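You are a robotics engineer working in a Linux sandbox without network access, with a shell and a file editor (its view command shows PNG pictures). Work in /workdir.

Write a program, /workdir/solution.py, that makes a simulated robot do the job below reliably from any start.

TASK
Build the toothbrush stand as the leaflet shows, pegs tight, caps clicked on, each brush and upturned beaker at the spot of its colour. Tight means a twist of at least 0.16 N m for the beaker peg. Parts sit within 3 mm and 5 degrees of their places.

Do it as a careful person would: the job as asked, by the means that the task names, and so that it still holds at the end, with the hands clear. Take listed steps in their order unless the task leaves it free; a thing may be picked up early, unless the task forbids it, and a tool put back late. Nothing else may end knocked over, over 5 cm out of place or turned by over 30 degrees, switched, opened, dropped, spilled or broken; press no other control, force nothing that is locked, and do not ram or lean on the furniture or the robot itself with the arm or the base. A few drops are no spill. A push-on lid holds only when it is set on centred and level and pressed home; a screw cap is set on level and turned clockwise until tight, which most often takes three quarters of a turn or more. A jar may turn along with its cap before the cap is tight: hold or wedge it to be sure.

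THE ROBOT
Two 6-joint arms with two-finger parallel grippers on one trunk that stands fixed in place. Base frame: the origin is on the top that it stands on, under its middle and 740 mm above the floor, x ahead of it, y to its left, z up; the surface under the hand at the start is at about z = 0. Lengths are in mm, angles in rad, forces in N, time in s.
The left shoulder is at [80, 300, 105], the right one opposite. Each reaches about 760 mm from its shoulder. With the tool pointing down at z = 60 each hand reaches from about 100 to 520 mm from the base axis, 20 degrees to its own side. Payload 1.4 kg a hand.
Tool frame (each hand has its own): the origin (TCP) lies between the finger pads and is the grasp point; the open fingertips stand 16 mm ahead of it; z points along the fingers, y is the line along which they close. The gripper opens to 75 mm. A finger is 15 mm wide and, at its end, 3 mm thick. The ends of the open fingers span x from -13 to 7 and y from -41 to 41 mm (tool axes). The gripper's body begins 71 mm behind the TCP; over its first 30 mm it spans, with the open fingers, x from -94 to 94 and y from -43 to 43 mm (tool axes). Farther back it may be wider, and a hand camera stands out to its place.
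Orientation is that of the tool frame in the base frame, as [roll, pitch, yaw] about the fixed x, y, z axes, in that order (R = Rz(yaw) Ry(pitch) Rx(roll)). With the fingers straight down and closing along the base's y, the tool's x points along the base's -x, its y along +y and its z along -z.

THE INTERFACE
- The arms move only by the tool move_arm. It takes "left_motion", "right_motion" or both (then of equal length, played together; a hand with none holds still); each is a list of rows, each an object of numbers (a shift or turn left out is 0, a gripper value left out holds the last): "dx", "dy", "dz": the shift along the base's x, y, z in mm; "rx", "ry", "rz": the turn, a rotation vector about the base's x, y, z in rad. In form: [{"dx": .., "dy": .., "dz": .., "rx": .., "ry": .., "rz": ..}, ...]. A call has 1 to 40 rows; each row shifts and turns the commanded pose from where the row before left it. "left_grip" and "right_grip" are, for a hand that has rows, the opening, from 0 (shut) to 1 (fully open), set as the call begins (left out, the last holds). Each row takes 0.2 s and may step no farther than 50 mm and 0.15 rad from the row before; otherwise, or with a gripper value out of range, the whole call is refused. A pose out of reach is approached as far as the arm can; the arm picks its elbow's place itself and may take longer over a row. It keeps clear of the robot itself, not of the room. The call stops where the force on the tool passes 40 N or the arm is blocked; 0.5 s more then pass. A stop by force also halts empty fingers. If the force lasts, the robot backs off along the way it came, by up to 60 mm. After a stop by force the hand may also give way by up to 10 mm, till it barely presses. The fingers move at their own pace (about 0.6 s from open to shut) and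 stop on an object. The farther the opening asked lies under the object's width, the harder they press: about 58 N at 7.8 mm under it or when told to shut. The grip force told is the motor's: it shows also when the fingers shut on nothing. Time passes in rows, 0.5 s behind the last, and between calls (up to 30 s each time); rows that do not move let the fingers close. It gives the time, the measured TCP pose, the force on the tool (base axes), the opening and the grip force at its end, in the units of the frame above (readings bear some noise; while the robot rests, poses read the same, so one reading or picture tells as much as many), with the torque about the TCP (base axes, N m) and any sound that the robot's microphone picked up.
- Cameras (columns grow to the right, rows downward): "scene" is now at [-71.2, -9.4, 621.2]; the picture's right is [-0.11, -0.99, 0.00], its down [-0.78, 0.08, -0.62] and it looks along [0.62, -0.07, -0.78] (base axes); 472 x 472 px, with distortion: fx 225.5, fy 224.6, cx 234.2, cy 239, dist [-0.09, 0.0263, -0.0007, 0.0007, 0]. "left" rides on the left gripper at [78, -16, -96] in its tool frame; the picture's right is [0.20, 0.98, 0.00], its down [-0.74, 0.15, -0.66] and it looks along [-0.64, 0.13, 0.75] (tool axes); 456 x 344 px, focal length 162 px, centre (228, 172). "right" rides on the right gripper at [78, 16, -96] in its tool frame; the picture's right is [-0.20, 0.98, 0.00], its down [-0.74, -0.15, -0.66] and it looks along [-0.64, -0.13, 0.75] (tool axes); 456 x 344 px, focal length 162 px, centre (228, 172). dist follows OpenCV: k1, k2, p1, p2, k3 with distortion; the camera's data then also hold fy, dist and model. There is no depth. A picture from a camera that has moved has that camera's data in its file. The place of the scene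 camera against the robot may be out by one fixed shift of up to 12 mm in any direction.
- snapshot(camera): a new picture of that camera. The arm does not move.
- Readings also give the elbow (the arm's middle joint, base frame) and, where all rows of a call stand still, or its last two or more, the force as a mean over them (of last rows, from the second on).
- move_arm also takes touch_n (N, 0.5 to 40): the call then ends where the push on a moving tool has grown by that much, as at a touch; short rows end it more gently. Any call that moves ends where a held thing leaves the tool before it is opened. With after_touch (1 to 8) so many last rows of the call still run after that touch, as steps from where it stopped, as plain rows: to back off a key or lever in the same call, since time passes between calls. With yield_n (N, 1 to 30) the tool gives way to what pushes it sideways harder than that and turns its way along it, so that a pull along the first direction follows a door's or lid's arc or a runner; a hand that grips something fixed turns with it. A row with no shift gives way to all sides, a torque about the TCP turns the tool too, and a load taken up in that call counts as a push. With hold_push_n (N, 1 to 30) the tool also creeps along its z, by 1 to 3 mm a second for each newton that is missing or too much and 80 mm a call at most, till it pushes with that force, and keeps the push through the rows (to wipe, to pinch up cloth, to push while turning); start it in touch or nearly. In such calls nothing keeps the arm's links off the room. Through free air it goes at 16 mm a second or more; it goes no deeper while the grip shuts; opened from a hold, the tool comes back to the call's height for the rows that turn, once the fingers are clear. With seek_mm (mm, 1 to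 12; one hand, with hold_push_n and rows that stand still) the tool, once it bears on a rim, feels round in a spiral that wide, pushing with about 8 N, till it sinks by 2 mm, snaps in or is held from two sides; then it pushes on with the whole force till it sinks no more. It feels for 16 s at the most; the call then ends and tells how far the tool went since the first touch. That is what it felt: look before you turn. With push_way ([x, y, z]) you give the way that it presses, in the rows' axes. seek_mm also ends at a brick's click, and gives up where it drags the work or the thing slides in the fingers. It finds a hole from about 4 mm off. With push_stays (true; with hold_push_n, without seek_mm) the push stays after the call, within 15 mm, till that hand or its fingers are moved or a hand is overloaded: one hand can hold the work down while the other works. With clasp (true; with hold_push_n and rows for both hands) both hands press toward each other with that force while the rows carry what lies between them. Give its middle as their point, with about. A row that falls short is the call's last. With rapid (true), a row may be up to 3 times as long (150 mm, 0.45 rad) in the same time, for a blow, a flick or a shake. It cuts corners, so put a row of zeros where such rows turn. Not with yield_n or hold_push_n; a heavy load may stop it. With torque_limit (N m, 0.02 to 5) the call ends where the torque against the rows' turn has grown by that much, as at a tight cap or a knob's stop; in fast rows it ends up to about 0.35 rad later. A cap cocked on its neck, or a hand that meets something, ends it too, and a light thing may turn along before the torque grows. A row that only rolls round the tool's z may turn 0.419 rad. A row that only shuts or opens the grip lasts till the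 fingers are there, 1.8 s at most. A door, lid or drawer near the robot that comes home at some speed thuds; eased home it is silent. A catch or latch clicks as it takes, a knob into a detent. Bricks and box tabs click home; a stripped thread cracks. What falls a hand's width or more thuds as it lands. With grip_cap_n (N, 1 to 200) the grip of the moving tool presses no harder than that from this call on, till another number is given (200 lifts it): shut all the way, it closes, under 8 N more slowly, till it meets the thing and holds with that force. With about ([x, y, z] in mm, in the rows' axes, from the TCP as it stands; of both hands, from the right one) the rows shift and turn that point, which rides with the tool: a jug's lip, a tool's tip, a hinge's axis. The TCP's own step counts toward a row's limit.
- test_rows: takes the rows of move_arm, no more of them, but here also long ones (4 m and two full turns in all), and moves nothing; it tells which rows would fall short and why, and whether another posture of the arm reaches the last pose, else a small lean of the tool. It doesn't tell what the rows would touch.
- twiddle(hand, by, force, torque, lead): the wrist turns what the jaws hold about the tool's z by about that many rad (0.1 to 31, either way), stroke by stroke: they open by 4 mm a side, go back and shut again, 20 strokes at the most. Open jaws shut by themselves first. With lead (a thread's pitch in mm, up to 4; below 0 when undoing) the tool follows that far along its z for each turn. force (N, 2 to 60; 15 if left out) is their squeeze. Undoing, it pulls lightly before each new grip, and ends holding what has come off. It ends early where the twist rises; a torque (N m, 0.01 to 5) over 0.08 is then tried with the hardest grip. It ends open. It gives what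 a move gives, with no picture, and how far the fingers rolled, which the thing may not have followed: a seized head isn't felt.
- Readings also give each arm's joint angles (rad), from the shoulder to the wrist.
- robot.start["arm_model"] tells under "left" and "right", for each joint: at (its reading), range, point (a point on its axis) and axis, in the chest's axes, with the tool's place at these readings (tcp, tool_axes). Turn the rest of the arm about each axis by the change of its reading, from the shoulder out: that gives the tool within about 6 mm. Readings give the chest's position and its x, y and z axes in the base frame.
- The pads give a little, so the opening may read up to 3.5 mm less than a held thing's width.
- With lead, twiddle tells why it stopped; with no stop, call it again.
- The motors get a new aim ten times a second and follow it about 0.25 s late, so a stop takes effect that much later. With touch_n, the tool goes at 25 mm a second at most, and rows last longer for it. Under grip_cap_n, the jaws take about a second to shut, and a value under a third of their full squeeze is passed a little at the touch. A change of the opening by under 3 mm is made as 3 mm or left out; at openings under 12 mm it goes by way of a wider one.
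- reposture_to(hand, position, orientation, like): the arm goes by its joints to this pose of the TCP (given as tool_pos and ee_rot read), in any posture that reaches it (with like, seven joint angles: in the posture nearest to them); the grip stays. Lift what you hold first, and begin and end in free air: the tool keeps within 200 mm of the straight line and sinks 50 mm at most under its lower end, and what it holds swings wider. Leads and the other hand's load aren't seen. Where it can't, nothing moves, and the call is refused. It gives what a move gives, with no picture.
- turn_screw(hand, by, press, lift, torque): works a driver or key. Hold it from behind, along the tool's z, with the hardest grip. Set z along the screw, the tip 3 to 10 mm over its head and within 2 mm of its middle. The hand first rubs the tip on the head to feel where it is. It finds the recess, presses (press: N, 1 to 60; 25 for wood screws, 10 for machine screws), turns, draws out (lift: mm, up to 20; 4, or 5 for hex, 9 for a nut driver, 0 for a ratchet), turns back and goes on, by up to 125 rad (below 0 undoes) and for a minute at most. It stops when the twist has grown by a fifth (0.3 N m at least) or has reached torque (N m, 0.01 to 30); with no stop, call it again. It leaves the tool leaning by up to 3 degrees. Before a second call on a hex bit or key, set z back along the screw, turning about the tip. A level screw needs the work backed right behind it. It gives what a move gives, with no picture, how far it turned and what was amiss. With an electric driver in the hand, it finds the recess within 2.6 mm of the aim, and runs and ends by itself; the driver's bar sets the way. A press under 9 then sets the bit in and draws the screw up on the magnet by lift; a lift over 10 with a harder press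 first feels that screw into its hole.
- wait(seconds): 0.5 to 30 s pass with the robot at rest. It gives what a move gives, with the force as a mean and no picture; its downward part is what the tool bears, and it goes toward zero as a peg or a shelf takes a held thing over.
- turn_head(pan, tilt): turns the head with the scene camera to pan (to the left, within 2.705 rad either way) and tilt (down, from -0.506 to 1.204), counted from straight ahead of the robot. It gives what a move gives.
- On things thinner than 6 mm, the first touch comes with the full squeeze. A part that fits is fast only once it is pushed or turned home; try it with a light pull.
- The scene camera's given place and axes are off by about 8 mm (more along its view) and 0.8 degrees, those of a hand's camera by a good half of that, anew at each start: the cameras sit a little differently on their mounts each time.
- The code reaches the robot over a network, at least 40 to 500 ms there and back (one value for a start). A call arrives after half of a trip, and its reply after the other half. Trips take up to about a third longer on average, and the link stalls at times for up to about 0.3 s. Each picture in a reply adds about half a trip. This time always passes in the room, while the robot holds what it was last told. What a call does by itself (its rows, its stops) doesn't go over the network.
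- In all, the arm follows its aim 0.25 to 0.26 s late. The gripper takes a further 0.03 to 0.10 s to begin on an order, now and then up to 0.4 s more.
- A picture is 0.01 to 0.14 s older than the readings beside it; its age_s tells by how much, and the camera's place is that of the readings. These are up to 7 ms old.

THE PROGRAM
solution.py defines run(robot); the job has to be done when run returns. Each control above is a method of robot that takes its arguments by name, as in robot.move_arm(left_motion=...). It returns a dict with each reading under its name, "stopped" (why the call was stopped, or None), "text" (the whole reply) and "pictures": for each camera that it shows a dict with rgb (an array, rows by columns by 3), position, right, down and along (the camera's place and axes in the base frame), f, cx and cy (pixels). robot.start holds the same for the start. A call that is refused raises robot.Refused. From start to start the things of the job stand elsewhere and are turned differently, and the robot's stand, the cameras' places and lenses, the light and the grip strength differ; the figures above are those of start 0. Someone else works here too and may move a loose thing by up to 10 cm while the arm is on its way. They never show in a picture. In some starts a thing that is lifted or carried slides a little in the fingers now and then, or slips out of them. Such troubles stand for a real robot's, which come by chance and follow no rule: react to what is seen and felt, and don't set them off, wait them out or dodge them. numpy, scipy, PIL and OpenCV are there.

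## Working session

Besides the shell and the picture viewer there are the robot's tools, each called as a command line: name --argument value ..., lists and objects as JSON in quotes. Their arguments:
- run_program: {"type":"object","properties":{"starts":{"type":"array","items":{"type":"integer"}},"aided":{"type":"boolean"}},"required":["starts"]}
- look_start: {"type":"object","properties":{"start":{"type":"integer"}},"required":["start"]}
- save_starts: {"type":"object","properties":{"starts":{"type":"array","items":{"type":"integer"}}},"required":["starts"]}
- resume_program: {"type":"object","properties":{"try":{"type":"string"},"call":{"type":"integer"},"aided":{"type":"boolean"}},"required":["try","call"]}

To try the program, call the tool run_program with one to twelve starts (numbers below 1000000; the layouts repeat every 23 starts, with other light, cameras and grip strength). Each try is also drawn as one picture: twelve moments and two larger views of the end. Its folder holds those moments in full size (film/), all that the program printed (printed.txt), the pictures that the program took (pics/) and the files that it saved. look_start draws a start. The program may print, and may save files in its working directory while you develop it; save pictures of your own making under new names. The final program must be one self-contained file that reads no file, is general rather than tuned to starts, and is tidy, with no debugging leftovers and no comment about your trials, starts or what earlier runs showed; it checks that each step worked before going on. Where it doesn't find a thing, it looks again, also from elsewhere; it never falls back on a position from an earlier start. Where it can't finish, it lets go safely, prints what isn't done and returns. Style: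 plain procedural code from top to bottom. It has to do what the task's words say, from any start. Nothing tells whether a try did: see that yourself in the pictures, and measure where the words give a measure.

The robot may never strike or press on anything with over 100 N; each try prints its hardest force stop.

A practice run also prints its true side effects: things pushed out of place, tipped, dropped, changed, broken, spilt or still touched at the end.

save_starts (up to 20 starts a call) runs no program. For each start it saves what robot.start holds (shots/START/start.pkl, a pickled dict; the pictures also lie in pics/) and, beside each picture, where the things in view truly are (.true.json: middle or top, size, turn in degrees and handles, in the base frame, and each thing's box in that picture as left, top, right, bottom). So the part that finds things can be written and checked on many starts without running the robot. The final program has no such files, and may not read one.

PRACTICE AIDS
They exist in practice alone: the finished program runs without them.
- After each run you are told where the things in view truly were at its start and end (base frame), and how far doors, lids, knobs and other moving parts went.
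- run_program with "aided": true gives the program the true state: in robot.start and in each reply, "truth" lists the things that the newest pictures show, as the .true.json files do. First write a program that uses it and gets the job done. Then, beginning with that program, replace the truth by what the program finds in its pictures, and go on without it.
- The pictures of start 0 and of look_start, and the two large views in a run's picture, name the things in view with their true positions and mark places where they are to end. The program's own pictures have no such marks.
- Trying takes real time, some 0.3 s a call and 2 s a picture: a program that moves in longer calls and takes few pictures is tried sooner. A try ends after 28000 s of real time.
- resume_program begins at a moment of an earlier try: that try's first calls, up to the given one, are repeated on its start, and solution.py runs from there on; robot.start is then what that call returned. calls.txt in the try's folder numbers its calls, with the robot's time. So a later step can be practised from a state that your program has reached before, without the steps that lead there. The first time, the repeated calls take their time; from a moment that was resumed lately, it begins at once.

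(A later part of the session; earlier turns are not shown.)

View /workdir/runs/026_start1/film.png

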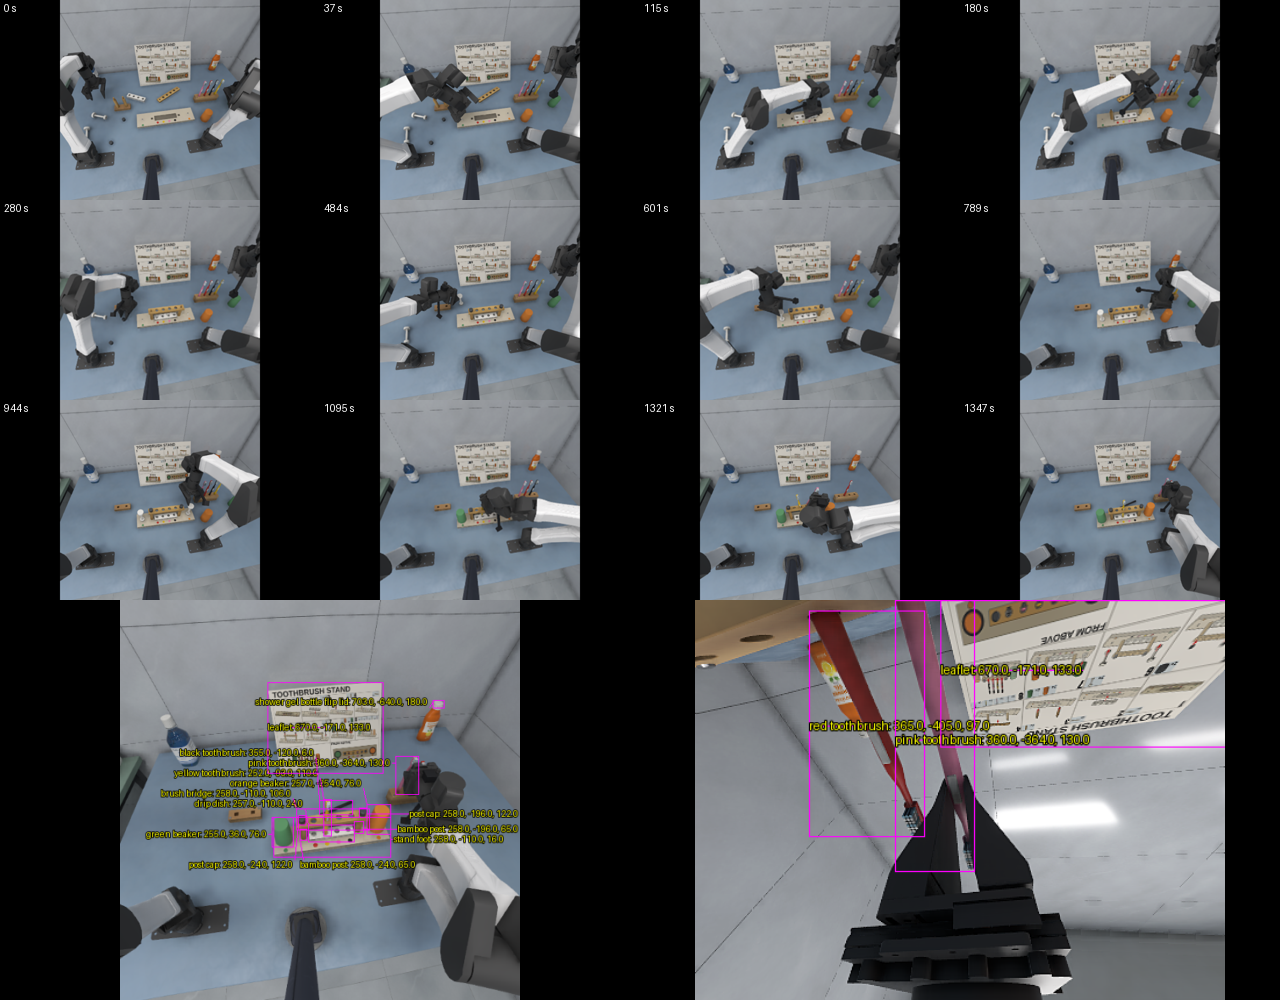

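```bash
cd /workdir; awk '/move brush/{f=1} f' runs/026_start2/log.txt | grep -v "^#.*  look\|^  look\|shifted \(beaker\|cap\|bridge\|post\|dish\|foot\)" | cut -c1-150 | head -150
```

```text
move brush yellow right tilt 60 cost 7.4 [259. -39.  27.] t=1048
    reach [-4.4 -0.4  0.4]
    reach [-0.5  1.  -0.1]
    gap 10.9 52.7
    held [-0.304  0.386 -1.468 -0.003  0.02   0.005] 10.9
    held [-0.198  0.428 -1.595 -0.006  0.026  0.004] 10.9
    held [-0.139  0.453 -1.565 -0.009  0.031  0.002] 10.9
    peck [ 0.1 -2.8 85.2  6.8 17.9  1.2] [-0.  2.  3.] t=1089
    rub [  2.5  -6.8  77.8 -15.8   3.4  -0.4] [-0.  0.  0.] t=1091
    held [-0.216  0.422 -1.458 -0.009  0.033  0.002] 10.9
    peck [ 0.6 -3.9 -0.6 -6.6  1.3  4.4] [ 2. -2.  3.] t=1099
placed brush yellow [-4.8 -0.6 -1.8] 0.044 yaw -0.10 q 0.95 t=1104
placed brush yellow [-4.4  0.8 -1.7] 0.041 yaw -0.10 q 0.86 t=1109
Setback: the brush does not sit right
== checkpoint 499 t=1109 cpu=96
move brush yellow right tilt 30 cost 6.9 [259. -39.  27.] t=1109
    reach [-0.6 -1.6  2.1]
    gap 10.9 51.9
    held [-0.706  0.182  1.82  -0.005  0.015 -0.002] 10.9
#510    shifted brush [ 0.38  4.54  0.5   0.04 -0.    0.02]
    held [-0.989  0.203  1.685 -0.01  -0.023 -0.017] 10.9
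    held [-0.807  0.25   1.423 -0.01  -0.028 -0.022] 10.9
    peck [ 0.8 -1.  78.8 -0.4 -3.8  2.1] [1. 4. 2.] t=1135
    held [-0.985  0.256  1.649 -0.013 -0.028 -0.026] 10.9
    peck [ 0.8  0.4 -1.  -0.7 -1.7 -6.2] [3. 4. 2.] t=1143
placed brush yellow [-0.6 -0.6  0.1] 0.009 yaw -0.01 q 0.91 t=1149
== checkpoint 522 t=1149 cpu=99
move brush dark right tilt 60 cost 7.8 [ 258. -112.   27.] t=1149
    reach [-3.6  2.5 -1.8]
    reach [3.1 0.7 2.4]
    reach [-3.6 -0.5 -1.6]
    reach [ 1.6 -0.3  1.5]
    gap 10.9 52.8
    held [ 2.71   0.132  0.14  -0.007  0.006  0.012] 10.9
    held [ 3.037  0.152 -0.395 -0.008  0.01   0.012] 10.9
    held [ 3.282  0.172 -0.664 -0.008  0.013  0.012] 10.9
    peck [-1.9 -3.2 83.1 -2.  18.6  6.5] [ 2. -2.  2.] t=1198
    rub [ 4.1 -3.5 78.6 -3.4 -5.6  6.6] [ 0. -1.  2.] t=1200
    held [ 3.332  0.153 -0.709 -0.011  0.011  0.011] 10.9
    peck [-0.4 -1.7  3.6  1.8 13.7 -2.6] [-1. -0.  2.] t=1208
    rub [-0.6 -2.2  3.  -0.7 14.8 -0.3] [0. 0. 1.] t=1210
    peck [-3.3  2.2  5.9 11.4 14.2 -3.6] [ 0. -2.  4.] t=1217
    rub [-4.2 -0.4  5.9 13.8 16.3 10.1] [-0.  1.  1.] t=1219
    held [ 3.373  0.161 -0.853 -0.011  0.012  0.011] 10.9
    peck [ 1.6 -2.8  2.6  3.2  9.3 -1.5] [-2.  0.  2.] t=1225
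    rub [ 4.7 -2.9 -0.3  0.6 -6.1  2.3] [ 0. -0.  0.] t=1228
placed brush dark [-6.5 -5.2 -1.1] 0.020 yaw 0.27 q 0.95 t=1233
placed brush dark [-3.5 -2.7 -1. ] 0.031 yaw 0.25 q 0.96 t=1238
== checkpoint 566 t=1238 cpu=103
move brush pink right tilt 75 cost 9.1 [259. -76.  27.] t=1238
    reach [-2.   0.8 -0.2]
    gap 10.6 52.8
    held [-1.022  0.224 -1.125  0.001  0.018  0.001] 10.6
#577    shifted brush [-5.15  0.36  0.18 -0.01  0.01  0.01]
    shifted brush [-0.23  4.91 -1.39 -0.    0.01  0.02]
    shifted brush [-5.55  0.39 -2.26  0.01  0.   -0.05]
    held [-0.7    0.264 -1.323 -0.002  0.03   0.002] 10.6
    held [-0.691  0.261 -1.23  -0.003  0.037  0.003] 10.6
    peck [ 1.1 -1.7 81.7  2.2  5.6  1. ] [-1.  2.  2.] t=1267
    shifted brush [-5.97 -8.61 -0.75 -0.06  0.01 -0.03]
    held [-0.806  0.249 -1.209 -0.003  0.041  0.003] 10.6
    peck [-1.4 -0.3  4.8  9.  14.3 -2.2] [-2. -0.  4.] t=1275
    rub [-2.2 -0.1  5.1 13.6 19.  -3.3] [0. 1. 2.] t=1277
    peck [ 0.5  0.7  4.3 13.3 13.5  3.1] [-3. -1.  4.] t=1282
    rub [-0.4  1.   4.1 15.1 18.8  0.7] [ 2. -3.  2.] t=1284
    held [-0.926  0.227 -1.206 -0.005  0.044  0.003] 10.6
    peck [ 0.4  0.8  4.7 14.7  4.7 -3.9] [-2. -1.  4.] t=1290
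    rub [-0.4  0.6  4.6 15.7  8.5 -2.3] [ 1. -4.  1.] t=1292
    peck [ 2.3  0.8  4.4 15.2  1.5 -4.6] [-2.  2.  4.] t=1298
    rub [ 0.3  0.7  4.9 19.6 16.1 -7. ] [ 1. -0.  2.] t=1300
    held [-1.001  0.21  -1.191 -0.005  0.048  0.004] 10.6
    peck [-0.1  0.7  4.  13.9  0.8  0.1] [-1. -2.  5.] t=1306
    rub [-1.6  1.   4.3 16.5  7.6  1.5] [0. 1. 2.] t=1308
    peck [-2.1 -3.1  4.5 13.4  3.5 -1. ] [-1. -1.  4.] t=1314
    rub [-2.7 -2.1  4.7 16.3  5.5  2.5] [-0.  1.  2.] t=1316
    held [-1.016  0.22  -1.24  -0.006  0.051  0.004] 10.6
    peck [ 1.5 -1.6  4.2 11.   3.5  8.7] [-2. -0.  4.] t=1322
    rub [ 0.3 -1.7  4.1 10.7 15.7  2.8] [ 2. -3.  1.] t=1324
    peck [  0.4   3.3   4.5  19.6 -13.3   4. ] [-1. -3.  4.] t=1330
    rub [-2.6  2.4  4.8 20.4 12.8 -8.7] [0. 0. 2.] t=1332
    held [-1.1    0.215 -1.25  -0.006  0.057  0.004] 10.6
    peck [ 1.4 -4.9 -1.2 -2.7 -3.5  5.1] [-1.  0.  2.] t=1338
#625    shifted brush [ 0.42 -2.82  0.34 -0.01 -0.01  0.01]
placed brush pink [-8.2 -1.5 -3.9] 0.028 yaw 0.02 q 0.90 t=1342
#627    shifted brush [-1.16  4.84  0.2  -0.03  0.02  0.03]
placed brush pink [-1.  -1.9 -3.5] 0.012 yaw 0.05 q 0.81 t=1349
Setback: the brush does not sit right
== checkpoint 627 t=1349 cpu=108
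move brush red right tilt 68 cost 8.3 [260.  -4.  27.] t=1349
#632    shifted brush [-2.52 -1.39 -0.11 -0.02  0.03  0.06]
    reach [-0.9  5.7  0.5]
    reach [0.3 5.4 0.8]
    reach [-2.6  1.   0.6]
    reach [ 0.5  0.2 -0.6]
    gap 10.6 53.2
#642    shifted brush [ -1.61 -12.37   0.27  -0.11   0.01  -0.08]
    held [ 0.862  0.114 -0.471  0.065  0.11   0.039] 10.6
#644    shifted brush [-4.13  2.83 -1.79  0.    0.04 -0.02]
    held [ 0.895  0.232 -0.351  0.093  0.119  0.049] 10.6
    held [ 0.892  0.287 -0.281  0.107  0.124  0.054] 10.6
    peck [ 4.6  1.6 84.7 22.  -5.9 -3.8] [-2.  4.  2.] t=1392
    rub [ 3.3 -0.  84.  20.   0.3 -6.6] [ 1. -2.  1.] t=1394
    peck [ -2.5  -0.2  84.3  12.2  16.1 -11.2] [ 0. -2.  2.] t=1400
    rub [-2.4 -0.5 84.3 14.3 10.7 -5.5] [-0. -0.  0.] t=1402
#655    shifted brush [-0.99 -0.4   1.08 -0.02 -0.   -0.02]
    held [ 0.995  0.339 -0.351  0.118  0.125  0.058] 10.6
    peck [ 2.8 -0.2 84.1 16.1 -1.7 -9.1] [-1.  1.  2.] t=1408
    rub [ 2.2 -1.9 83.7 15.6  2.6 -6.7] [1. 1. 0.] t=1410
    peck [ 0.1  1.2 84.3 19.2 -9.5 -2. ] [-2.  1.  4.] t=1418
    rub [ 0.6  1.7 84.2 22.3  1.8 -3.5] [-1.  3.  4.] t=1420
    held [ 1.088  0.379 -0.439  0.124  0.126  0.06 ] 10.6
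    peck [-5.4 -1.9 83.4 14.6 17.4 -7.9] [ 0. -0.  2.] t=1426
    rub [-3.8 -2.8 83.2 13.9 11.3 -3.2] [ 0. -1.  1.] t=1428
    peck [ 4.8 -0.3 85.1 19.9  0.2 -3.6] [-2.  2.  2.] t=1435
    rub [ 2.9 -1.6 83.5 14.7  3.8  0.4] [ 1. -1.  1.] t=1437
    held [ 1.142  0.407 -0.477  0.128  0.126  0.062] 10.6
    peck [-3.2  1.2 83.4 18.6 -0.2  2.9] [-1. -0.  2.] t=1445
    rub [-3.8  1.6 83.5 17.1  6.1 -1.8] [ 2. -2.  1.] t=1447
    peck [-1.  -4.2 83.8  8.8  0.8  3.5] [-2.  3.  2.] t=1454
    rub [-1.  -4.1 83.5 11.1  1.   3.9] [-0.  2.  4.] t=1457
    held [ 1.164  0.417 -0.476  0.131  0.129  0.063] 10.6
    peck [ 5.3  4.2 85.  21.3 -5.1 -5.1] [-0.  0.  1.] t=1465
    rub [ 5.5  3.2 83.5 17.6 -4.6 -6.6] [-0. -0.  0.] t=1467
    peck [-4.4  1.5 83.7 18.9 -3.6 -6.3] [-2.  1.  4.] t=1474
    rub [-5.   1.  83.5 19.4 11.2 -6.2] [ 1. -0.  1.] t=1476
    held [ 1.184  0.436 -0.518  0.134  0.129  0.064] 10.6
    peck [ 1.9 -2.7 84.2 13.7 11.8 -9.8] [0. 2. 1.] t=1484
    rub [ 3.1 -2.1 83.4 15.1  6.9 -8.2] [ 1. -0.  1.] t=1486
    peck [  3.    5.8  83.9  23.2 -12.5 -11.2] [-2.  0.  3.] t=1493
    rub [  3.5   6.9  83.9  25.1 -11.8 -12.1] [-1.  1.  2.] t=1495
    held [ 1.198  0.446 -0.577  0.136  0.129  0.065] 10.6
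    peck [-2.8 -5.  83.1  9.5 -9.8 -1.6] [0. 1. 4.] t=1503
    rub [-2.4 -3.3 83.6 14.5  2.1 -5.4] [-0.  2.  2.] t=1505
    peck [  6.8   1.6  83.7  18.4 -16.6  -4.9] [-3.  1.  3.] t=1512
    rub [ 4.7  2.1 83.9 15.7  5.9 -7.3] [-1.  2.  3.] t=1514
    held [ 1.22   0.458 -0.61   0.137  0.128  0.066] 10.6
    peck [ -6.2   2.8  84.   17.1  -2.4 -11.9] [-2.  2.  4.] t=1522
    rub [-2.7  3.5 83.9 17.1  2.1 -6.6] [-2.  1.  3.] t=1524
    peck [ -2.1  -6.1  82.9   9.2  18.6 -13.3] [1. 0. 2.] t=1531
    rub [-1.  -4.2 83.2 14.9 12.4 -7.3] [0. 2. 1.] t=1533
Setback: the brush does not go in
== checkpoint 730 t=1536 cpu=114
ABORT
END t=1536 cpu=114
```

```bash
cd /workdir/dev; export OMP_NUM_THREADS=1; cat h.py; cat > /tmp/q.py <<'EOF'
import sys; sys.path.insert(0,'/workdir/dev')
from fake import *
for s in range(23):
    m,v=truth_world(s)
    f=m.named('foot')[0]
    print(s,f.pose[:2,3],[ (t.paint[:3],t.pose[:2,3].round().tolist(),round(np.degrees(np.arctan2(t.pose[1,0],t.pose[0,0])))) for t in m.named('brush') if t.pose is not None], [t.pose[:2,3].round().tolist() for t in m.named('beaker') if t.pose is not None], m.named('leaflet')[0].pose[:2,3].round() if m.named('leaflet')[0].pose is not None else None)
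EOF
python /tmp/q.py; python -c "
import json;d=json.load(open('/workdir/shots/1/pics/000_scene.true.json'));print({k:(v if k!='things' else len(v)) for k,v in d.items()})"
```

```text
import sys,glob,pickle,json,time,numpy as np,cv2
sys.path.insert(0,'/workdir/dev')
from mont import mont,snaps
np.set_printoptions(precision=2,suppress=True,linewidth=200)
def source(): return ''.join(open(f).read() for f in sorted(glob.glob('/workdir/src/*.py')))
def load():
    import types
    m=types.ModuleType('sol');open('/tmp/sol_cat.py','w').write(source());exec(compile(source(),'/tmp/sol_cat.py','exec'),m.__dict__);return m
def overlay(m,view,sc=2,balls=False,crop=None):
    im=cv2.resize(view.rgb.astype(np.uint8),None,fx=sc,fy=sc,interpolation=cv2.INTER_CUBIC);s=m.stage(view)
    for t,p in s.things:
        if t.paint is None or t.name in('mast','pedestal'): continue
        e=m.visible_edges(view,s,t,p)
        if not len(e.pixels): continue
        off,f=m.match_edges(view,t.paint,e,1.5)
        for uv,o,k in zip(e.pixels,off,f): cv2.circle(im,tuple(map(int,np.round((uv+.5)*sc-.5))),1 if sc>2 else 0,(0,255,0) if k and abs(o)<.8 else (255,0,0),-1)
    if balls:
        for c,r in zip(s.centres,s.radii):
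            if c[2]>30: cv2.circle(im,tuple(map(int,(m.pixels_of(view,c)+.5)*sc)),int(r/np.linalg.norm(c)*view.focal[0]*sc*np.linalg.norm(c)/c[2]),(255,255,0),1)
    return im[:int(crop*sc)] if crop else im
0 [258. -60.] [('red', [365.0, -355.0], -90), ('yel', [365.0, -435.0], -90), ('pin', [365.0, -315.0], -90), ('dar', [365.0, -395.0], -90)] [[374.0, -525.0], [231.0, -334.0]] [633. -26.]
1 [ 258. -110.] [('red', [365.0, -405.0], -90), ('yel', [365.0, -485.0], -90), ('pin', [365.0, -365.0], -90), ('dar', [365.0, -445.0], -90)] [[293.0, -606.0], [216.0, -361.0]] [ 669. -170.]
2 [258. -60.] [('red', [365.0, -355.0], -90), ('yel', [365.0, -435.0], -90), ('pin', [365.0, -315.0], -90), ('dar', [365.0, -395.0], -90)] [[340.0, -513.0], [151.0, -228.0]] [622. -58.]
3 [258. -60.] [('red', [365.0, -355.0], -90), ('yel', [368.0, -431.0], -105), ('pin', [365.0, -315.0], -90), ('dar', [365.0, -395.0], -90)] [[230.0, -504.0], [121.0, -169.0]] [ 645. -122.]
4 [258. -60.] [('red', [365.0, -355.0], -90), ('yel', [365.0, -435.0], -90), ('pin', [365.0, -315.0], -90), ('dar', [365.0, -395.0], -90)] [[248.0, -439.0], [269.0, -347.0]] [ 641. -116.]
5 [258. -60.] [('red', [365.0, -355.0], -90), ('yel', [363.0, -435.0], -105), ('pin', [365.0, -315.0], -90), ('dar', [362.0, -395.0], -100)] [[220.0, -451.0], [198.0, -353.0]] [673. -80.]
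6 [258. -60.] [('red', [365.0, -355.0], -90), ('yel', [365.0, -435.0], -90), ('pin', [365.0, -315.0], -90), ('dar', [365.0, -395.0], -90)] [[207.0, -531.0], [151.0, -224.0]] [518. -68.]
missing peg
7 [258. -60.] [('red', [365.0, -355.0], -90), ('yel', [368.0, -432.0], -105), ('pin', [365.0, -315.0], -90), ('dar', [365.0, -395.0], -90)] [[132.0, -475.0], [199.0, -328.0]] [619. -11.]
8 [258. -60.] [('red', [365.0, -355.0], -90), ('yel', [365.0, -435.0], -90), ('pin', [365.0, -315.0], -90), ('dar', [365.0, -395.0], -90)] [[285.0, -531.0], [253.0, -393.0]] [654. -26.]
9 [211. 199.] [('red', [78.0, -85.0], -135), ('yel', [21.0, -141.0], -135), ('pin', [106.0, -57.0], -135), ('dar', [49.0, -113.0], -135)] [[-112.0, 25.0], [-67.0, 242.0]] [475. -62.]
10 [ 208. -110.] [('red', [365.0, -405.0], -90), ('yel', [365.0, -485.0], -90), ('pin', [365.0, -365.0], -90), ('dar', [365.0, -445.0], -90)] [[169.0, -499.0], [202.0, -404.0]] [ 612. -131.]
11 [258. -60.] [('red', [365.0, -355.0], -90), ('yel', [365.0, -435.0], -90), ('pin', [365.0, -315.0], -90), ('dar', [365.0, -395.0], -90)] [[289.0, -519.0], [195.0, -317.0]] [634. -11.]
12 [258. -60.] [('red', [365.0, -355.0], -90), ('yel', [368.0, -432.0], -105), ('pin', [365.0, -315.0], -90), ('dar', [365.0, -395.0], -90)] [[262.0, -456.0], [269.0, -319.0]] [ 674. -170.]
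13 [258. -60.] [('red', [365.0, -355.0], -90), ('yel', [365.0, -435.0], -90), ('pin', [365.0, -315.0], -90), ('dar', [365.0, -395.0], -90)] [[208.0, -315.0], [295.0, -307.0]] [591. -99.]
14 [ 258. -110.] [('red', [365.0, -405.0], -90), ('yel', [365.0, -485.0], -90), ('pin', [365.0, -365.0], -90), ('dar', [365.0, -445.0], -90)] [[232.0, -540.0], [185.0, -387.0]] [ 661. -101.]
15 [211. 199.] [('red', [78.0, -85.0], -135), ('yel', [21.0, -141.0], -135), ('pin', [106.0, -57.0], -135), ('dar', [49.0, -113.0], -135)] [[-153.0, 21.0], [-54.0, 103.0]] [567. -15.]
16 [ 258. -110.] [('red', [364.0, -402.0], -97), ('yel', [365.0, -485.0], -90), ('pin', [365.0, -365.0], -90), ('dar', [362.0, -441.0], -105)] [[96.0, -540.0], [221.0, -389.0]] [609. -62.]
17 [ 208. -110.] [('red', [315.0, -405.0], -90), ('yel', [315.0, -485.0], -90), ('pin', [315.0, -365.0], -90), ('dar', [315.0, -445.0], -90)] [[331.0, -560.0], [196.0, -399.0]] [601.  11.]
18 [258. -60.] [('red', [365.0, -355.0], -90), ('yel', [365.0, -435.0], -90), ('pin', [365.0, -315.0], -90), ('dar', [365.0, -395.0], -90)] [[222.0, -486.0], [223.0, -314.0]] [622.  32.]
19 [ 208. -110.] [('red', [315.0, -405.0], -90), ('yel', [315.0, -485.0], -90), ('pin', [315.0, -365.0], -90), ('dar', [315.0, -445.0], -90)] [[170.0, -501.0], [159.0, -399.0]] [598. -96.]
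20 [ 258. -110.] [('red', [365.0, -405.0], -90), ('yel', [365.0, -485.0], -90), ('pin', [365.0, -365.0], -90), ('dar', [365.0, -445.0], -90)] [[242.0, -504.0], [194.0, -374.0]] [636. -30.]
21 [ 258. -110.] [('red', [365.0, -405.0], -90), ('yel', [365.0, -485.0], -90), ('pin', [365.0, -365.0], -90), ('dar', [365.0, -445.0], -90)] [[200.0, -500.0], [178.0, -389.0]] [ 635. -223.]
22 [211. 199.] [('red', [78.0, -85.0], -135), ('yel', [21.0, -141.0], -135), ('pin', [106.0, -57.0], -135), ('dar', [49.0, -113.0], -135)] [[-128.0, 24.0], [-60.0, 91.0]] [545. -11.]
{'time_s': 0.0, 'things': 16}
```

```bash
cd /workdir; for s in 1 2 4; do awk '/move beaker/{f=1} /move brush/{f=0} f' runs/026_start$s/log.txt | grep -v "^#.*  look\|^  look\|shifted \(cap\|bridge\|post\|dish\|foot\)\|==\|gap" | cut -c1-120 | head -52; done
```

```text
move beaker green right tilt 15 cost 6.2 [253.  35.  33.] t=944
#399    shifted brush [ 0.93 -1.61  0.99 -0.02  0.01 -0.21]
#401    shifted beaker [-0.18 -0.56 -0.31  0.   -0.03 -0.  ]
    reach [-0.3  0.2  0.2]
    held [-0.111 -0.426  0.256 -0.007  0.001  0.004] 48.8
    held [-0.206 -0.417  0.265 -0.004  0.003  0.007] 48.8
    held [-0.237 -0.423  0.258 -0.002  0.003  0.01 ] 48.8
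    peck [ -0.3   0.9  74.2   8.9 -14.7   0.1] [4. 7. 3.] t=978
    lower [1.  2.  0.2 2.5 0.6 2.7] [4. 4. 3.] t=984
    lower [ 1.1 -0.4 -0.2  3.2 -6.7  3.4] [2. 1. 7.] t=988
placed beaker green [-1.5  1.9 -0.4] 0.027 yaw -0.79 q 0.91 t=993
placed beaker green [-1.5  1.6 -0.5] 0.020 yaw -0.78 q 0.95 t=997
move beaker orange right tilt 22 cost 6.8 [ 251. -255.   33.] t=997
#424    shifted brush [ 1.26  0.75 -0.55 -0.01 -0.01  0.06]
#426    shifted beaker [ 0.79  0.47  1.75  0.01 -0.01 -0.  ]
    reach [-0.6 -1.5 -1. ]
    held [-0.025  0.14  -1.139  0.011 -0.003 -0.005] 48.6
    held [ 0.134  0.216 -1.346  0.011 -0.005 -0.007] 48.6
    held [ 0.211  0.264 -1.473  0.012 -0.006 -0.007] 48.6
    peck [ 0.9 -0.6 78.6  1.  -0.2  0.4] [ 3. -1.  2.] t=1027
    lower [-0.4  0.8  1.3  0.9  3.7 -0.6] [-0.  2.  8.] t=1033
placed beaker orange [-0.4  0.2  0.5] 0.026 yaw -2.09 q 0.98 t=1038
move beaker green right tilt 30 cost 7.2 [261.  88.  33.] t=897
#397    shifted beaker [ 1.59 -2.65 -2.3  -0.02  0.03 -0.  ]
#399    shifted beaker [-1.05  2.18  0.32  0.   -0.01  0.  ]
    reach [1.8 2.5 0.6]
    reach [-0.4  0.7  0.8]
    held [-1.265  0.209 -0.722 -0.004 -0.001  0.003] 48.8
#407    shifted beaker [ 0.31  0.18 -0.66  0.04 -0.05  0.01]
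    held [ 2.725  0.359 -1.91  -0.004 -0.064 -0.006] 48.8
    held [ 2.486  0.352 -1.927 -0.006 -0.059 -0.009] 48.8
    peck [ -6.5  -3.5  63.4 -20.8  32.9 -10.8] [-1. -0.  2.] t=942
    lower [-5.2 -2.3 -0.  -2.1  2.7 -2.9] [-2. -1.  6.] t=947
    lower [-3.5 -0.5  0.1 -4.6  7.1 -1.6] [1. 2. 9.] t=950
    lower [-1.1  1.3 -0.7 -3.1  7.3 -1.4] [ 0. -0.  8.] t=954
    lower [-0.3  1.   0.5  3.4  0.6 -0.8] [2. 6. 4.] t=957
placed beaker green [ 1.9  3.  -0. ] 0.032 yaw 2.10 q 0.94 t=962
placed beaker green [ 1.9  2.5 -0.2] 0.021 yaw 2.10 q 1.00 t=968
Setback: the beaker does not sit right
move beaker green left tilt 7 cost 6.8 [260.  88.  33.] t=968
    reach [ 2.7  0.6 -1. ]
    reach [0.5 0.4 0.6]
    held [-0.775  0.277  0.029  0.012  0.019 -0.   ] 48.8
#439    shifted beaker [ 0.22  0.06 -0.69  0.03 -0.    0.  ]
    held [-2.333  0.514  0.977  0.013  0.045 -0.005] 48.8
    held [-2.34   0.556  0.988  0.013  0.045 -0.008] 48.8
    peck [-0.9 -0.1 76.5  4.1  2.  -5.6] [ 4. -3.  3.] t=1002
    lower [-0.5 -0.4 -0.8 -0.7  5.1  1.7] [ 2. -4.  2.] t=1008
placed beaker green [-1.3  0.6 -1.5] 0.029 yaw 2.08 q 0.93 t=1012
move beaker orange left tilt 52 cost 8.6 [ 257. -203.   32.] t=1012
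    reach [0.9 0.1 1.3]
    held [ 1.519 -0.198  1.126  0.002 -0.005  0.004] 48.5
    held [ 1.469 -0.158  1.315  0.003 -0.003  0.004] 48.5
    held [ 1.449 -0.158  1.408  0.004 -0.002  0.004] 48.5
    peck [ 2.2 -1.1 74.7  2.5 -6.8  1.8] [ 2. -8.  1.] t=1038
    lower [ 0.7 -0.8  1.4 -6.   2.3  1.2] [ 0. -0.  2.] t=1043
placed beaker orange [ 1.2 -1.8 -1.2] 0.026 yaw 2.88 q 0.93 t=1048
move beaker green right tilt 22 cost 6.5 [255.  88.  33.] t=877
#392    shifted beaker [ 0.06 -0.68  0.31 -0.   -0.02 -0.  ]
#394    shifted beaker [ 0.16 -0.29  0.34 -0.03 -0.    0.  ]
    shifted beaker [ 0.65 -1.54  0.13 -0.01 -0.01  0.  ]
    reach [-0.7  1.2 -2. ]
    held [-1.184 -0.295 -2.662 -0.002 -0.019  0.003] 49.1
#401    shifted beaker [-0.46 -1.52 -6.71 -0.02  0.01 -0.01]
    held [ 1.251 -0.415  3.56  -0.013  0.001  0.014] 47.6
    held [ 1.256 -0.414  3.614 -0.009 -0.009  0.026] 47.6
    peck [ -3.   -3.7  73.1 -16.6  -1.4  11.1] [4. 7. 4.] t=916
    lower [-2.6 -0.8  1.  -2.5 -0.3 -3.9] [3. 5. 3.] t=920
    lower [-0.7 -2.1  0.4 -6.2 -8.1 13.3] [0. 1. 4.] t=924
    lower [-1.7 -0.9  0.5 -3.3 -2.6 13. ] [-0. -1.  3.] t=928
    lower [-1.2 -1.5  0.6 -7.1 -3.5 14.5] [-0.  2.  5.] t=931
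    lower [-1.2 -1.1  0.2 -9.5 -2.  12.9] [-0.  0.  5.] t=935
placed beaker green [-2.   0.3  0.2] 0.032 yaw 1.05 q 0.88 t=940
move beaker orange right tilt 30 cost 6.9 [ 255. -202.   33.] t=940
#422    shifted beaker [-1.42 -0.49  0.47  0.01  0.03  0.  ]
    reach [-2.7  1.   0.5]
    reach [ 0.4 -0.6 -1. ]
    held [ 1.502  0.241 -2.586  0.005 -0.021 -0.002] 48.8
    held [ 1.905  0.411 -2.687  0.008 -0.027 -0.003] 48.8
    held [ 1.963  0.436 -2.748  0.008 -0.028 -0.003] 48.8
    peck [-0.8  2.4 78.1  6.4  7.   2.1] [-1.  1.  0.] t=971
    lower [-0.3  1.3  0.7 -1.6  0.2  4.8] [-0.  0.  4.] t=976
    lower [0.  1.5 0.6 5.2 1.3 3.7] [0. 0. 6.] t=980
    lower [ 0.6 -0.5  0.5  6.6  0.2 -1.2] [1. 0. 4.] t=983
placed beaker orange [ 2.   2.8 -0.3] 0.027 yaw 2.62 q 0.91 t=988
placed beaker orange [ 2.3  2.4 -0.6] 0.021 yaw 2.62 q 0.89 t=991
Setback: the beaker does not sit right
move beaker orange right tilt 22 cost 7.3 [ 255. -202.   33.] t=991
    reach [ 1.  -0.5  1.8]
    held [ 1.635 -0.036 -0.842 -0.001 -0.01   0.003] 49.1
    held [ 1.765  0.011 -0.929  0.    -0.01   0.003] 49.1
    held [ 1.829  0.016 -0.944  0.    -0.011  0.004] 49.1
    peck [-1.2  0.4 78.  -1.9  5.8 -9.5] [ 4. -0.  3.] t=1015
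    lower [-0.6  1.9  1.3  0.2  0.6  3.3] [1. 1. 8.] t=1020
    lower [ 0.7  0.3  1.2 -0.8 -0.2  2.8] [ 0. -0.  7.] t=1023
placed beaker orange [ 0.7  2.8 -0.8] 0.027 yaw 2.88 q 0.91 t=1028
placed beaker orange [ 1.1  2.3 -1.1] 0.020 yaw 2.88 q 0.90 t=1031
Setback: the beaker does not sit right
move beaker orange right tilt 22 cost 7.3 [ 255. -202.   33.] t=1031
#478    shifted beaker [-0.13  0.59  1.11  0.01  0.01 -0.01]
    reach [-0.5  0.3 -0.5]
    held [-0.605 -0.172 -3.004 -0.007 -0.02   0.005] 48.8
    held [-0.515 -0.212 -3.08  -0.008 -0.022  0.004] 48.8
    held [-0.45  -0.219 -3.095 -0.008 -0.022  0.004] 48.8
    peck [-0.2 -0.9 77.8 -1.4  6.7  3.2] [ 3. -1.  3.] t=1054
    lower [ 1.4  0.9  1.3  1.  -0.5  5.1] [2. 1. 5.] t=1060
    lower [-0.5  1.2  1.4 -3.1 -1.5  9.3] [-2. -0.  6.] t=1063
placed beaker orange [-0.6  1.6 -0.5] 0.016 yaw -3.14 q 0.91 t=1068
```

```bash
cd /workdir/dev; export OMP_NUM_THREADS=1; python st.py 026_start1 409 419 421 424 430 sc=3 crop=100,0,400,200 cols=2 >/dev/null
```

```text
(no output)
```

View /workdir/v/st.png

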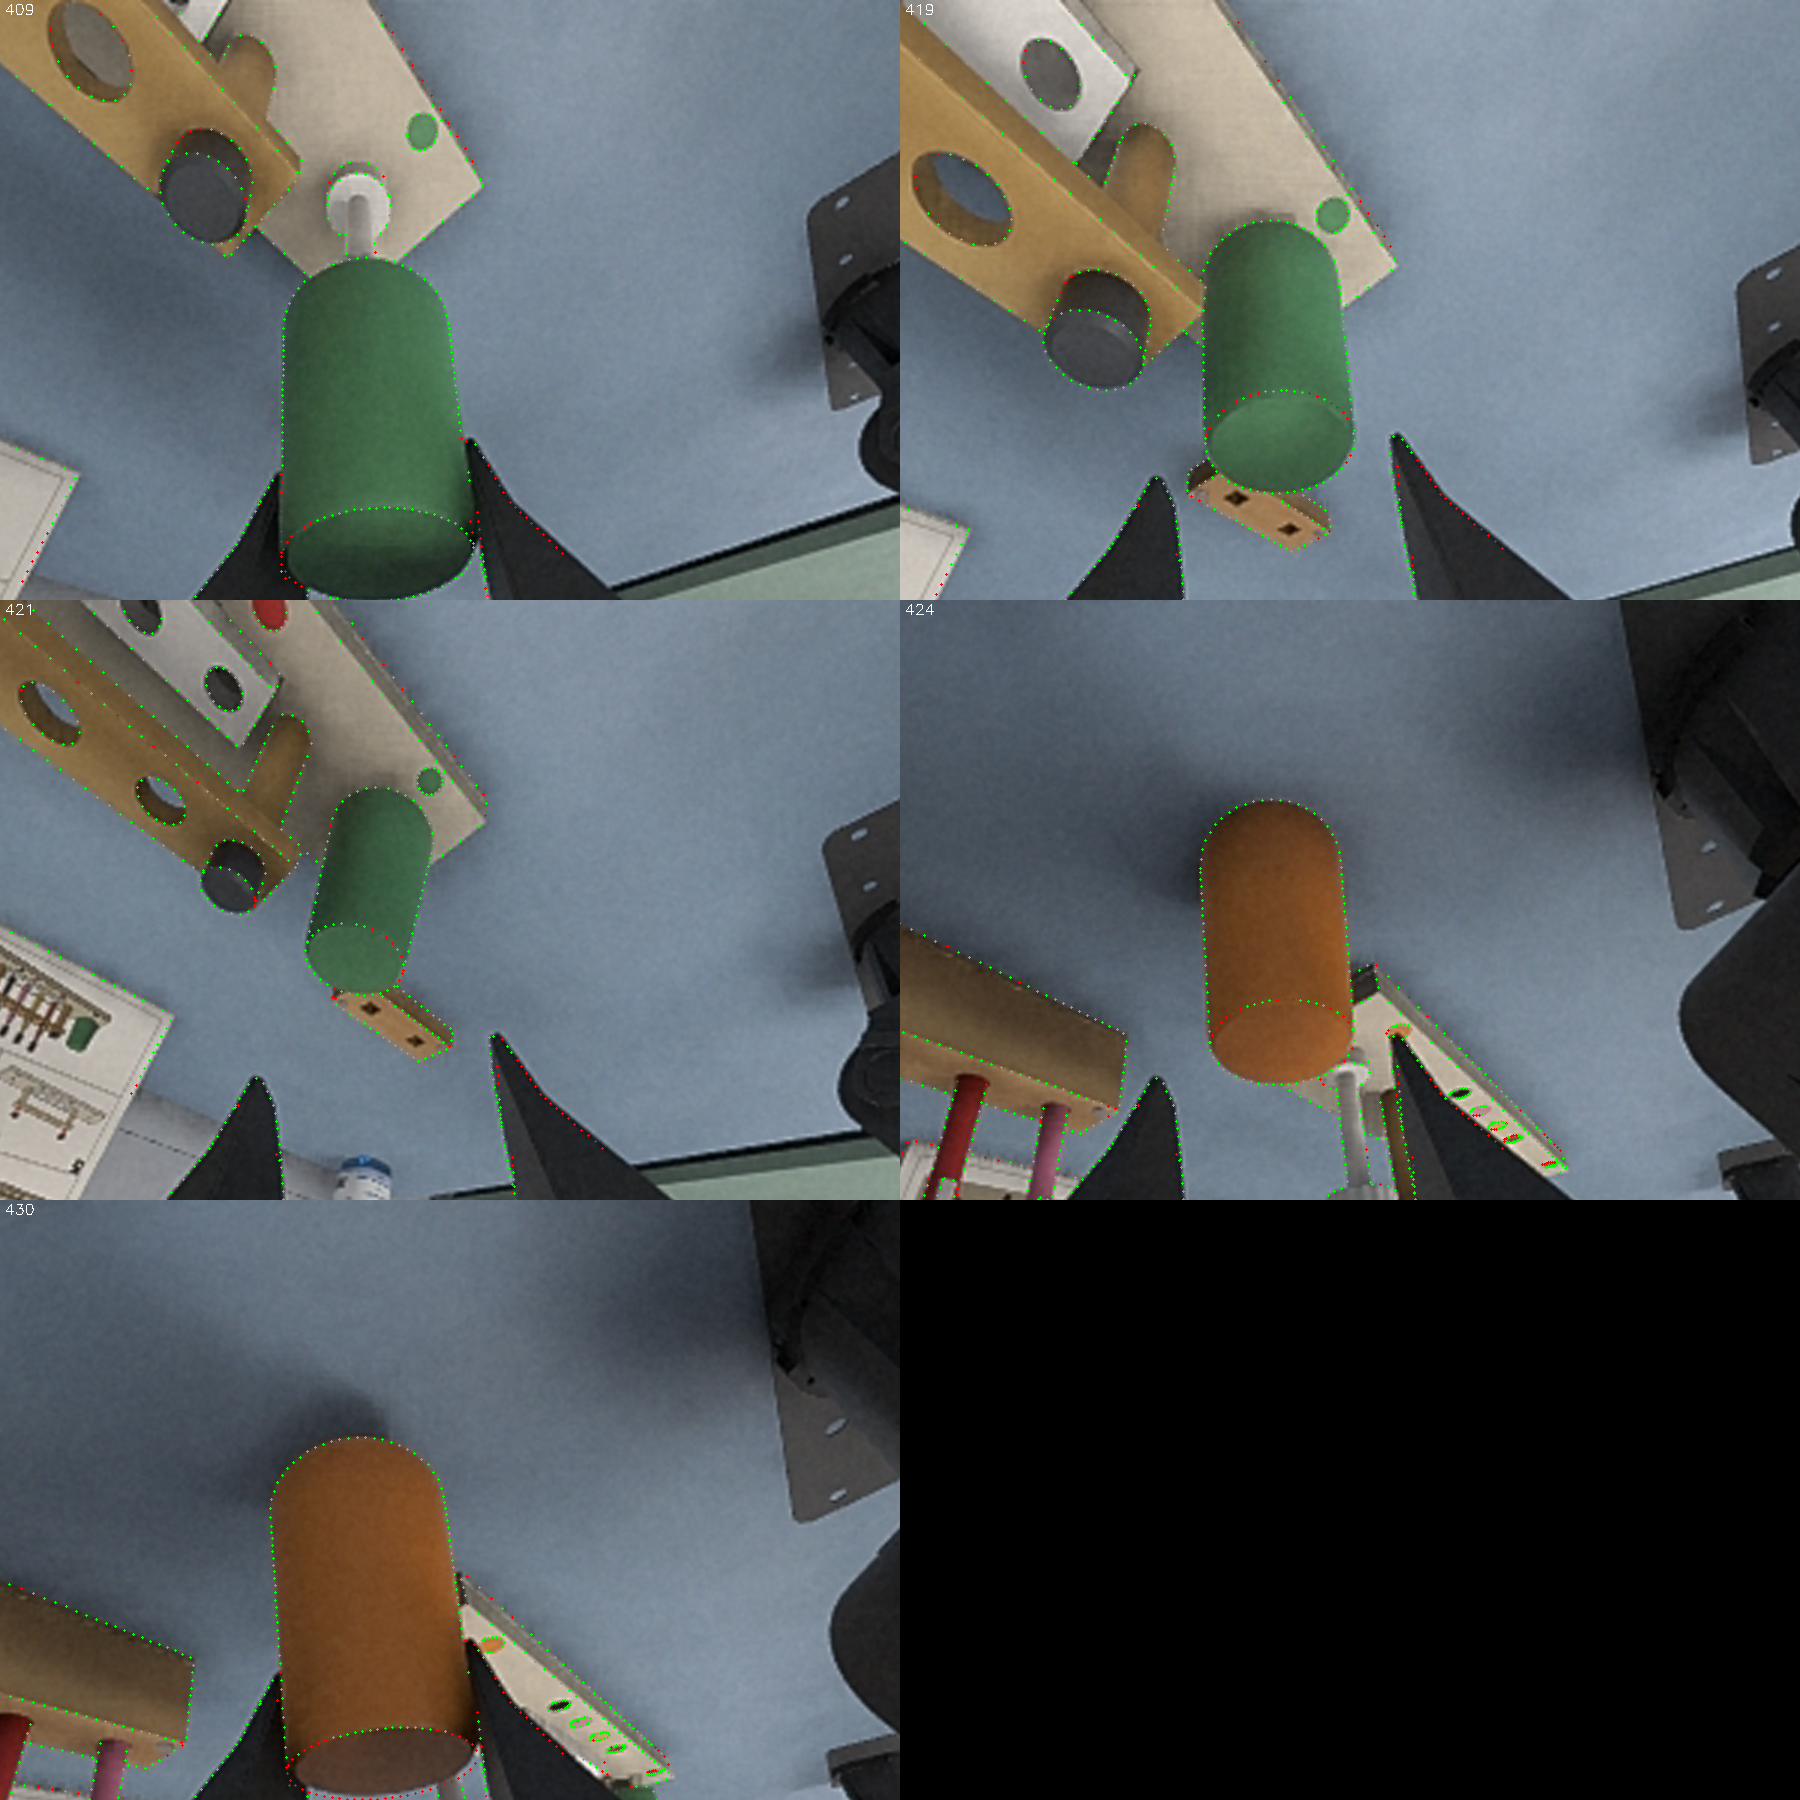

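```bash
cd /workdir/dev; cat dims.py; ls ../runs/018_start3 | tr '\n' ' ' | sed 's/.pkl//g'; ls ../runs/007_start3
```

```text
from h import *
import os,t2
from scipy.spatial import cKDTree
def builders(m):
    box,cone,disc,patch,loft=m.box,m.cone,m.disc,m.patch,m.loft
    B={}
    B['foot']=(dict(top=20,L=360,W=90,rl=141.7,rw=33.6,b1=18,b2=54,by=-32,bd=14,sx=86.3,sw=12.9,cx=145.6,cy=-36.5,cd=13),lambda p:[box(0,0,0,p.top,p.L,p.W),patch(0,0,p.top,p.rl,p.rw)]+[disc(x,p.by,p.top,p.bd) for x in(-p.b2,-p.b1,p.b1,p.b2)]+[s for k in(-1,1) for s in(patch(k*p.sx,0,p.top,p.sw,p.sw),disc(k*p.cx,p.cy,p.top,p.cd),cone(k*p.cx,0,p.top,31,6,6,'blind'))])
    B['holder']=(dict(h=20,L=110,W=40),lambda p:[box(0,0,0,p.h,p.L,p.W)])
    B['rack']=(dict(h=50,L=170,W=36),lambda p:[box(0,0,0,p.h,p.L,p.W)])
    B['dish']=(dict(h=19,L=140,W=32,b1=18,b2=54,d=17),lambda p:[box(0,0,0,p.h,p.L,p.W)]+[disc(x,0,p.h,p.d) for x in(-p.b2,-p.b1,p.b1,p.b2)])
    B['bridge']=(dict(h=12,L=204,W=34,b1=18,b2=54,d=19,sx=86.3,sd=11),lambda p:[box(0,0,0,p.h,p.L,p.W)]+[disc(x,0,p.h,p.d) for x in(-p.b2,-p.b1,p.b1,p.b2)]+[disc(x,0,p.h,p.sd) for x in(-p.sx,p.sx)])
    B['post']=(dict(z1=13,z2=93,z3=115,d=19,pd=10),lambda p:[box(0,0,0,p.z1,12,12),cone(0,0,p.z1,p.z2,p.d,p.d),cone(0,0,p.z2,p.z3,p.pd,p.pd)])
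    B['cap']=(dict(h=17,d0=21,d1=21),lambda p:[cone(0,0,0,p.h,p.d0,p.d1)])
    B['peg']=(dict(z1=12,z2=83,z3=95,d0=26,d1=11,d2=35),lambda p:[cone(0,0,0,p.z1,p.d0,p.d0),cone(0,0,p.z1,p.z2,p.d1,p.d1),cone(0,0,p.z2,p.z3,p.d2,p.d2)])
    B['beaker']=(dict(h=86,d0=56,d1=47),lambda p:[cone(0,0,0,p.h,p.d0,p.d1)])
    B['brush']=(dict(d=12,z1=130,z2=155,dn=5,w=12,t=4.5,l0=98,l1=118,lw=7),lambda p:[cone(0,0,0,p.z1,p.d,p.d,'smooth'),cone(0,0,p.z1,p.z2,p.d,p.dn,'smooth'),box(0,0,p.z2,185,p.w,p.t,'smooth'),box(0,-7,157,183,11,10,'blind'),box(0,-6.3,p.l0,p.l1,p.lw,.04,'mark')])
    def hand(p,gap):
        m.FINGER_CUTS=[(p.z0,p.f0,p.b0,p.t0),(0,p.f1,p.b1,p.t1),(-15,p.f2,p.b2,p.t2),(-35,p.f3,p.b3,p.t3),(-62,7,-70,24)];return m.hand_solids(gap)
    B['hand']=(dict(z0=15,f0=6,b0=4,t0=1.5,f1=7,b1=-8,t1=4.5,f2=7,b2=-20,t2=9,f3=7,b3=-35,t3=17),hand)
    return B
def apply(m,P):
    for k,(d,f) in builders(m).items():
        p=m.Bag(**{**d,**P.get(k,{})})
        if k=='hand': f(p,75)
        else: m.KINDS[k].solids=f(p)
def replay6(m,run,start):
    st=pickle.load(open(f'shots/{start}/start.pkl','rb'));m.set_up(m.Bag(start=st));W=m.world
    v=m.view_of('scene',st['pictures']['scene']);m.map_table(v);ent=[];views=[]
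    f=W.things[0];m.believe(f,m.shift(258,-60)@m.turn(2,-np.pi/2) if start in(0,3,8,11) else 0,np.eye(6)*1e-5)
    f.pose=None;m.search(f,v)
    for t in W.things[1:]:
        if t.name not in('leaflet','post','brush','rack'): m.search(t,v)
    for e in pickle.load(open(run+'/log.pkl','rb')):
        if e[0]=='go':
            for a in W.arms:
                if a.side==e[1]: a.aim=m.solve(a.shoulder,e[2])
                a.gap=e[4][a.side+'_finger_gap'];m.note_joints(a,m.solve(a.shoulder,m.pose_in(e[4],a.side)))
        else:
            v=m.view_of(e[1],e[3]['pictures'][e[1]]);views.append(v)
            for t in W.things:
                if t.pose is not None and m.track(t,v): ent.append((t,v,t.sighting))
    return views,ent
def gather(m,views,ent,acc,P):
    B=builders(m)
    ent=[(t,v,s.best,s) for t,v,s in ent if v.arm]
    for v in views[8::3]+views[-6:]:
        if v.arm: ent.append((v.hands[v.arm.side],v,np.linalg.inv(v.arm.mount.pose),None))
    for t,v,pose,s in ent:
        if t.name not in B: continue
        d,f=B[t.name];d={**d,**P.get(t.name,{})};mk=(lambda dd:f(m.Bag(**dd),t.gap)) if t.name=='hand' else (lambda dd:f(m.Bag(**dd)))
        if s is None: e=m.visible_edges(v,m.stage(v),t,pose)
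        else: e=s.edges;pose=s.pose
        if len(e.points)<10: continue
        off,found=m.match_edges(v,t.paint,e,2.5);A=m.edge_slopes(v,e,pose)
        key=(t.name,getattr(t,'gap',0))
        if key not in cache: cache[key]=[mk(d)]+[mk({**d,k:d[k]+.05}) for k in d]
        S=cache[key];base=S[0];J=np.zeros((len(off),len(d)))
        # each edge point as a blend of its edge's two corners
        A0=np.concatenate([x.corners[x.edges[:,0]] for x in base if x.role!='blind']);B0=np.concatenate([x.corners[x.edges[:,1]] for x in base if x.role!='blind'])
        w=np.clip(((e.points[:,None]-A0)*(B0-A0)).sum(2)/((B0-A0)**2).sum(1),0,1);k=np.linalg.norm(A0+w[...,None]*(B0-A0)-e.points[:,None],axis=2).argmin(1);w=w[np.arange(len(k)),k][:,None]
        for j,sol in enumerate(S[1:]):
            A1=np.concatenate([x.corners[x.edges[:,0]] for x in sol if x.role!='blind']);B1=np.concatenate([x.corners[x.edges[:,1]] for x in sol if x.role!='blind'])
            J[:,j]=(A[:,:3]*((A1-A0)[k]*(1-w)+(B1-B0)[k]*w)).sum(1)/.05
        p0=m.untwist(np.linalg.inv(pose)@m.expected(t,v)[0]);dist=np.linalg.norm(pose[:3,3])
        c=-pose[:3,3]@pose[:3,:3];G=m.adjoint(m.shift(*c))*[.4,.4,.4,.002,.002,.002]
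        acc.setdefault(t.name,[]).append(dict(A=A,J=J,r=off,f=found&(np.abs(off)<2.6),p0=p0,G=G,id=(id(m.world),id(t) if t.name!='hand' else v.arm.side),T=np.diag([.5,.5,.7,.003,.003,.003]) if t.name=='hand' else m.doubt_of(t.pose,2,.05,.03 if t.name in('post','brush') else .001,.03)))
def solve(name,E,d,sd):
    ids=sorted({e['id'] for e in E},key=str);n=len(d);N=n+6*len(ids);x=np.zeros(N);loc=[np.zeros(6) for e in E]
    for it,sc in enumerate((2,1,.6,.4,.4,.4)):
        H=np.eye(N);H[:n,:n]=np.diag(1/sd**2);g=np.zeros(N);back=[];res=[]
        for i,e in enumerate(E):
            k=n+6*ids.index(e['id']);D=np.zeros((len(e['r']),N));D[:,:n]=e['J'];D[:,k:k+6]=e['A']@e['T'];L=e['A']@e['G'];r=e['r']-e['A']@e['p0']
            mis=r-D@x-L@loc[i];w=e['f']/(1+(mis/sc)**2)/.5**2;res.append(mis[e['f']])
            Hl=np.linalg.inv(L.T*w@L+np.eye(6));C=D.T*w@L;H+=D.T*w@D-C@Hl@C.T;g+=D.T*w@r-C@Hl@(L.T*w@r);back.append((Hl,L.T*w@r,C))
        x=np.linalg.solve(H,g);loc=[Hl@(b-C.T@x) for Hl,b,C in back]
    s=np.sqrt(np.diag(np.linalg.inv(H)))[:n]
    new={k:round(float(d[k]+x[j]),2) for j,k in enumerate(d)}
    print(name,len(E),'mad %.2f'%np.median(np.abs(np.concatenate(res))),' '.join(f'{k}={new[k]}({s[j]:.2f})' for j,k in enumerate(d)))
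    return new
if __name__=='__main__':
  P=json.load(open('dev/dims.json')) if os.path.exists('dev/dims.json') else {}
  for it in range(int(sys.argv[1])):
    acc={};keep=[]
    for run in sys.argv[2].split(','):
        m=load();apply(m,P);cache={};keep.append(m.world)
        views,ent=t2.replay(m,verbose=False) if run=='7' else replay6(m,f'runs/006_start{run}',int(run))
        gather(m,views,ent,acc,P)
        for v in views: v.maps=v.light=v.colours=v.rgb=None
        print(run,[(m.untwist(np.linalg.inv(a.shoulder)@a.base.pose)*[1,1,1,1e3,1e3,1e3]).round() for a in m.world.arms])
    for k,E in acc.items():
        d={**builders(m)[k][0],**P.get(k,{})};fix={'foot':('top','L','b2'),'dish':'hLW','bridge':'hLW','post':('z3','z1'),'peg':('z3',),'beaker':('h',),'cap':('h',)}.get(k,())
        P[k]=solve(k,E,d,np.array([(.001 if k=='foot' else .15) if q in fix else 3 for q in d]))
    json.dump(P,open('dev/dims.json','w'))
calls.txt cp_0031 cp_0056 cp_0079 cp_0101 cp_0122 cp_0147 cp_0174 cp_0192 cp_0274 cp_0298 cp_0320 cp_0379 cp_0402 cp_0426 cp_0448 cp_0469 film.png glides.txt log.txt printed.txt solution.py st_0003 st_0006 st_0008 st_0010 st_0012 st_0014 st_0015 st_0018 st_0020 st_0022 st_0024 st_0025 st_0027 st_0028 st_0030 st_0031 st_0032 st_0034 st_0036 st_0040 st_0042 st_0044 st_0051 st_0056 st_0057 st_0060 st_0062 st_0066 st_0068 st_0070 st_0079 st_0080 st_0082 st_0084 st_0088 st_0090 st_0092 st_0101 st_0102 st_0105 st_0107 st_0111 st_0113 st_0115 st_0117 st_0122 st_0123 st_0126 st_0128 st_0132 st_0134 st_0136 st_0147 st_0148 st_0151 st_0153 st_0159 st_0161 st_0163 st_0174 st_0175 st_0178 st_0180 st_0184 st_0186 st_0192 st_0193 st_0196 st_0198 st_0202 st_0204 st_0206 st_0274 st_0275 st_0278 st_0280 st_0290 st_0292 st_0298 st_0299 st_0302 st_0304 st_0310 st_0312 st_0314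 st_0320 st_0321 st_0324 st_0326 st_0330 st_0332 st_0334 st_0379 st_0380 st_0383 st_0385 st_0389 st_0392 st_0394 st_0402 st_0403 st_0406 st_0408 st_0412 st_0414 st_0416 st_0426 st_0427 st_0430 st_0432 st_0436 st_0438 st_0440 st_0448 st_0449 st_0451 st_0453 st_0457 st_0459 st_0461 st_0469 calls.txt
film.png
log.pkl
printed.txt
solution.py
```

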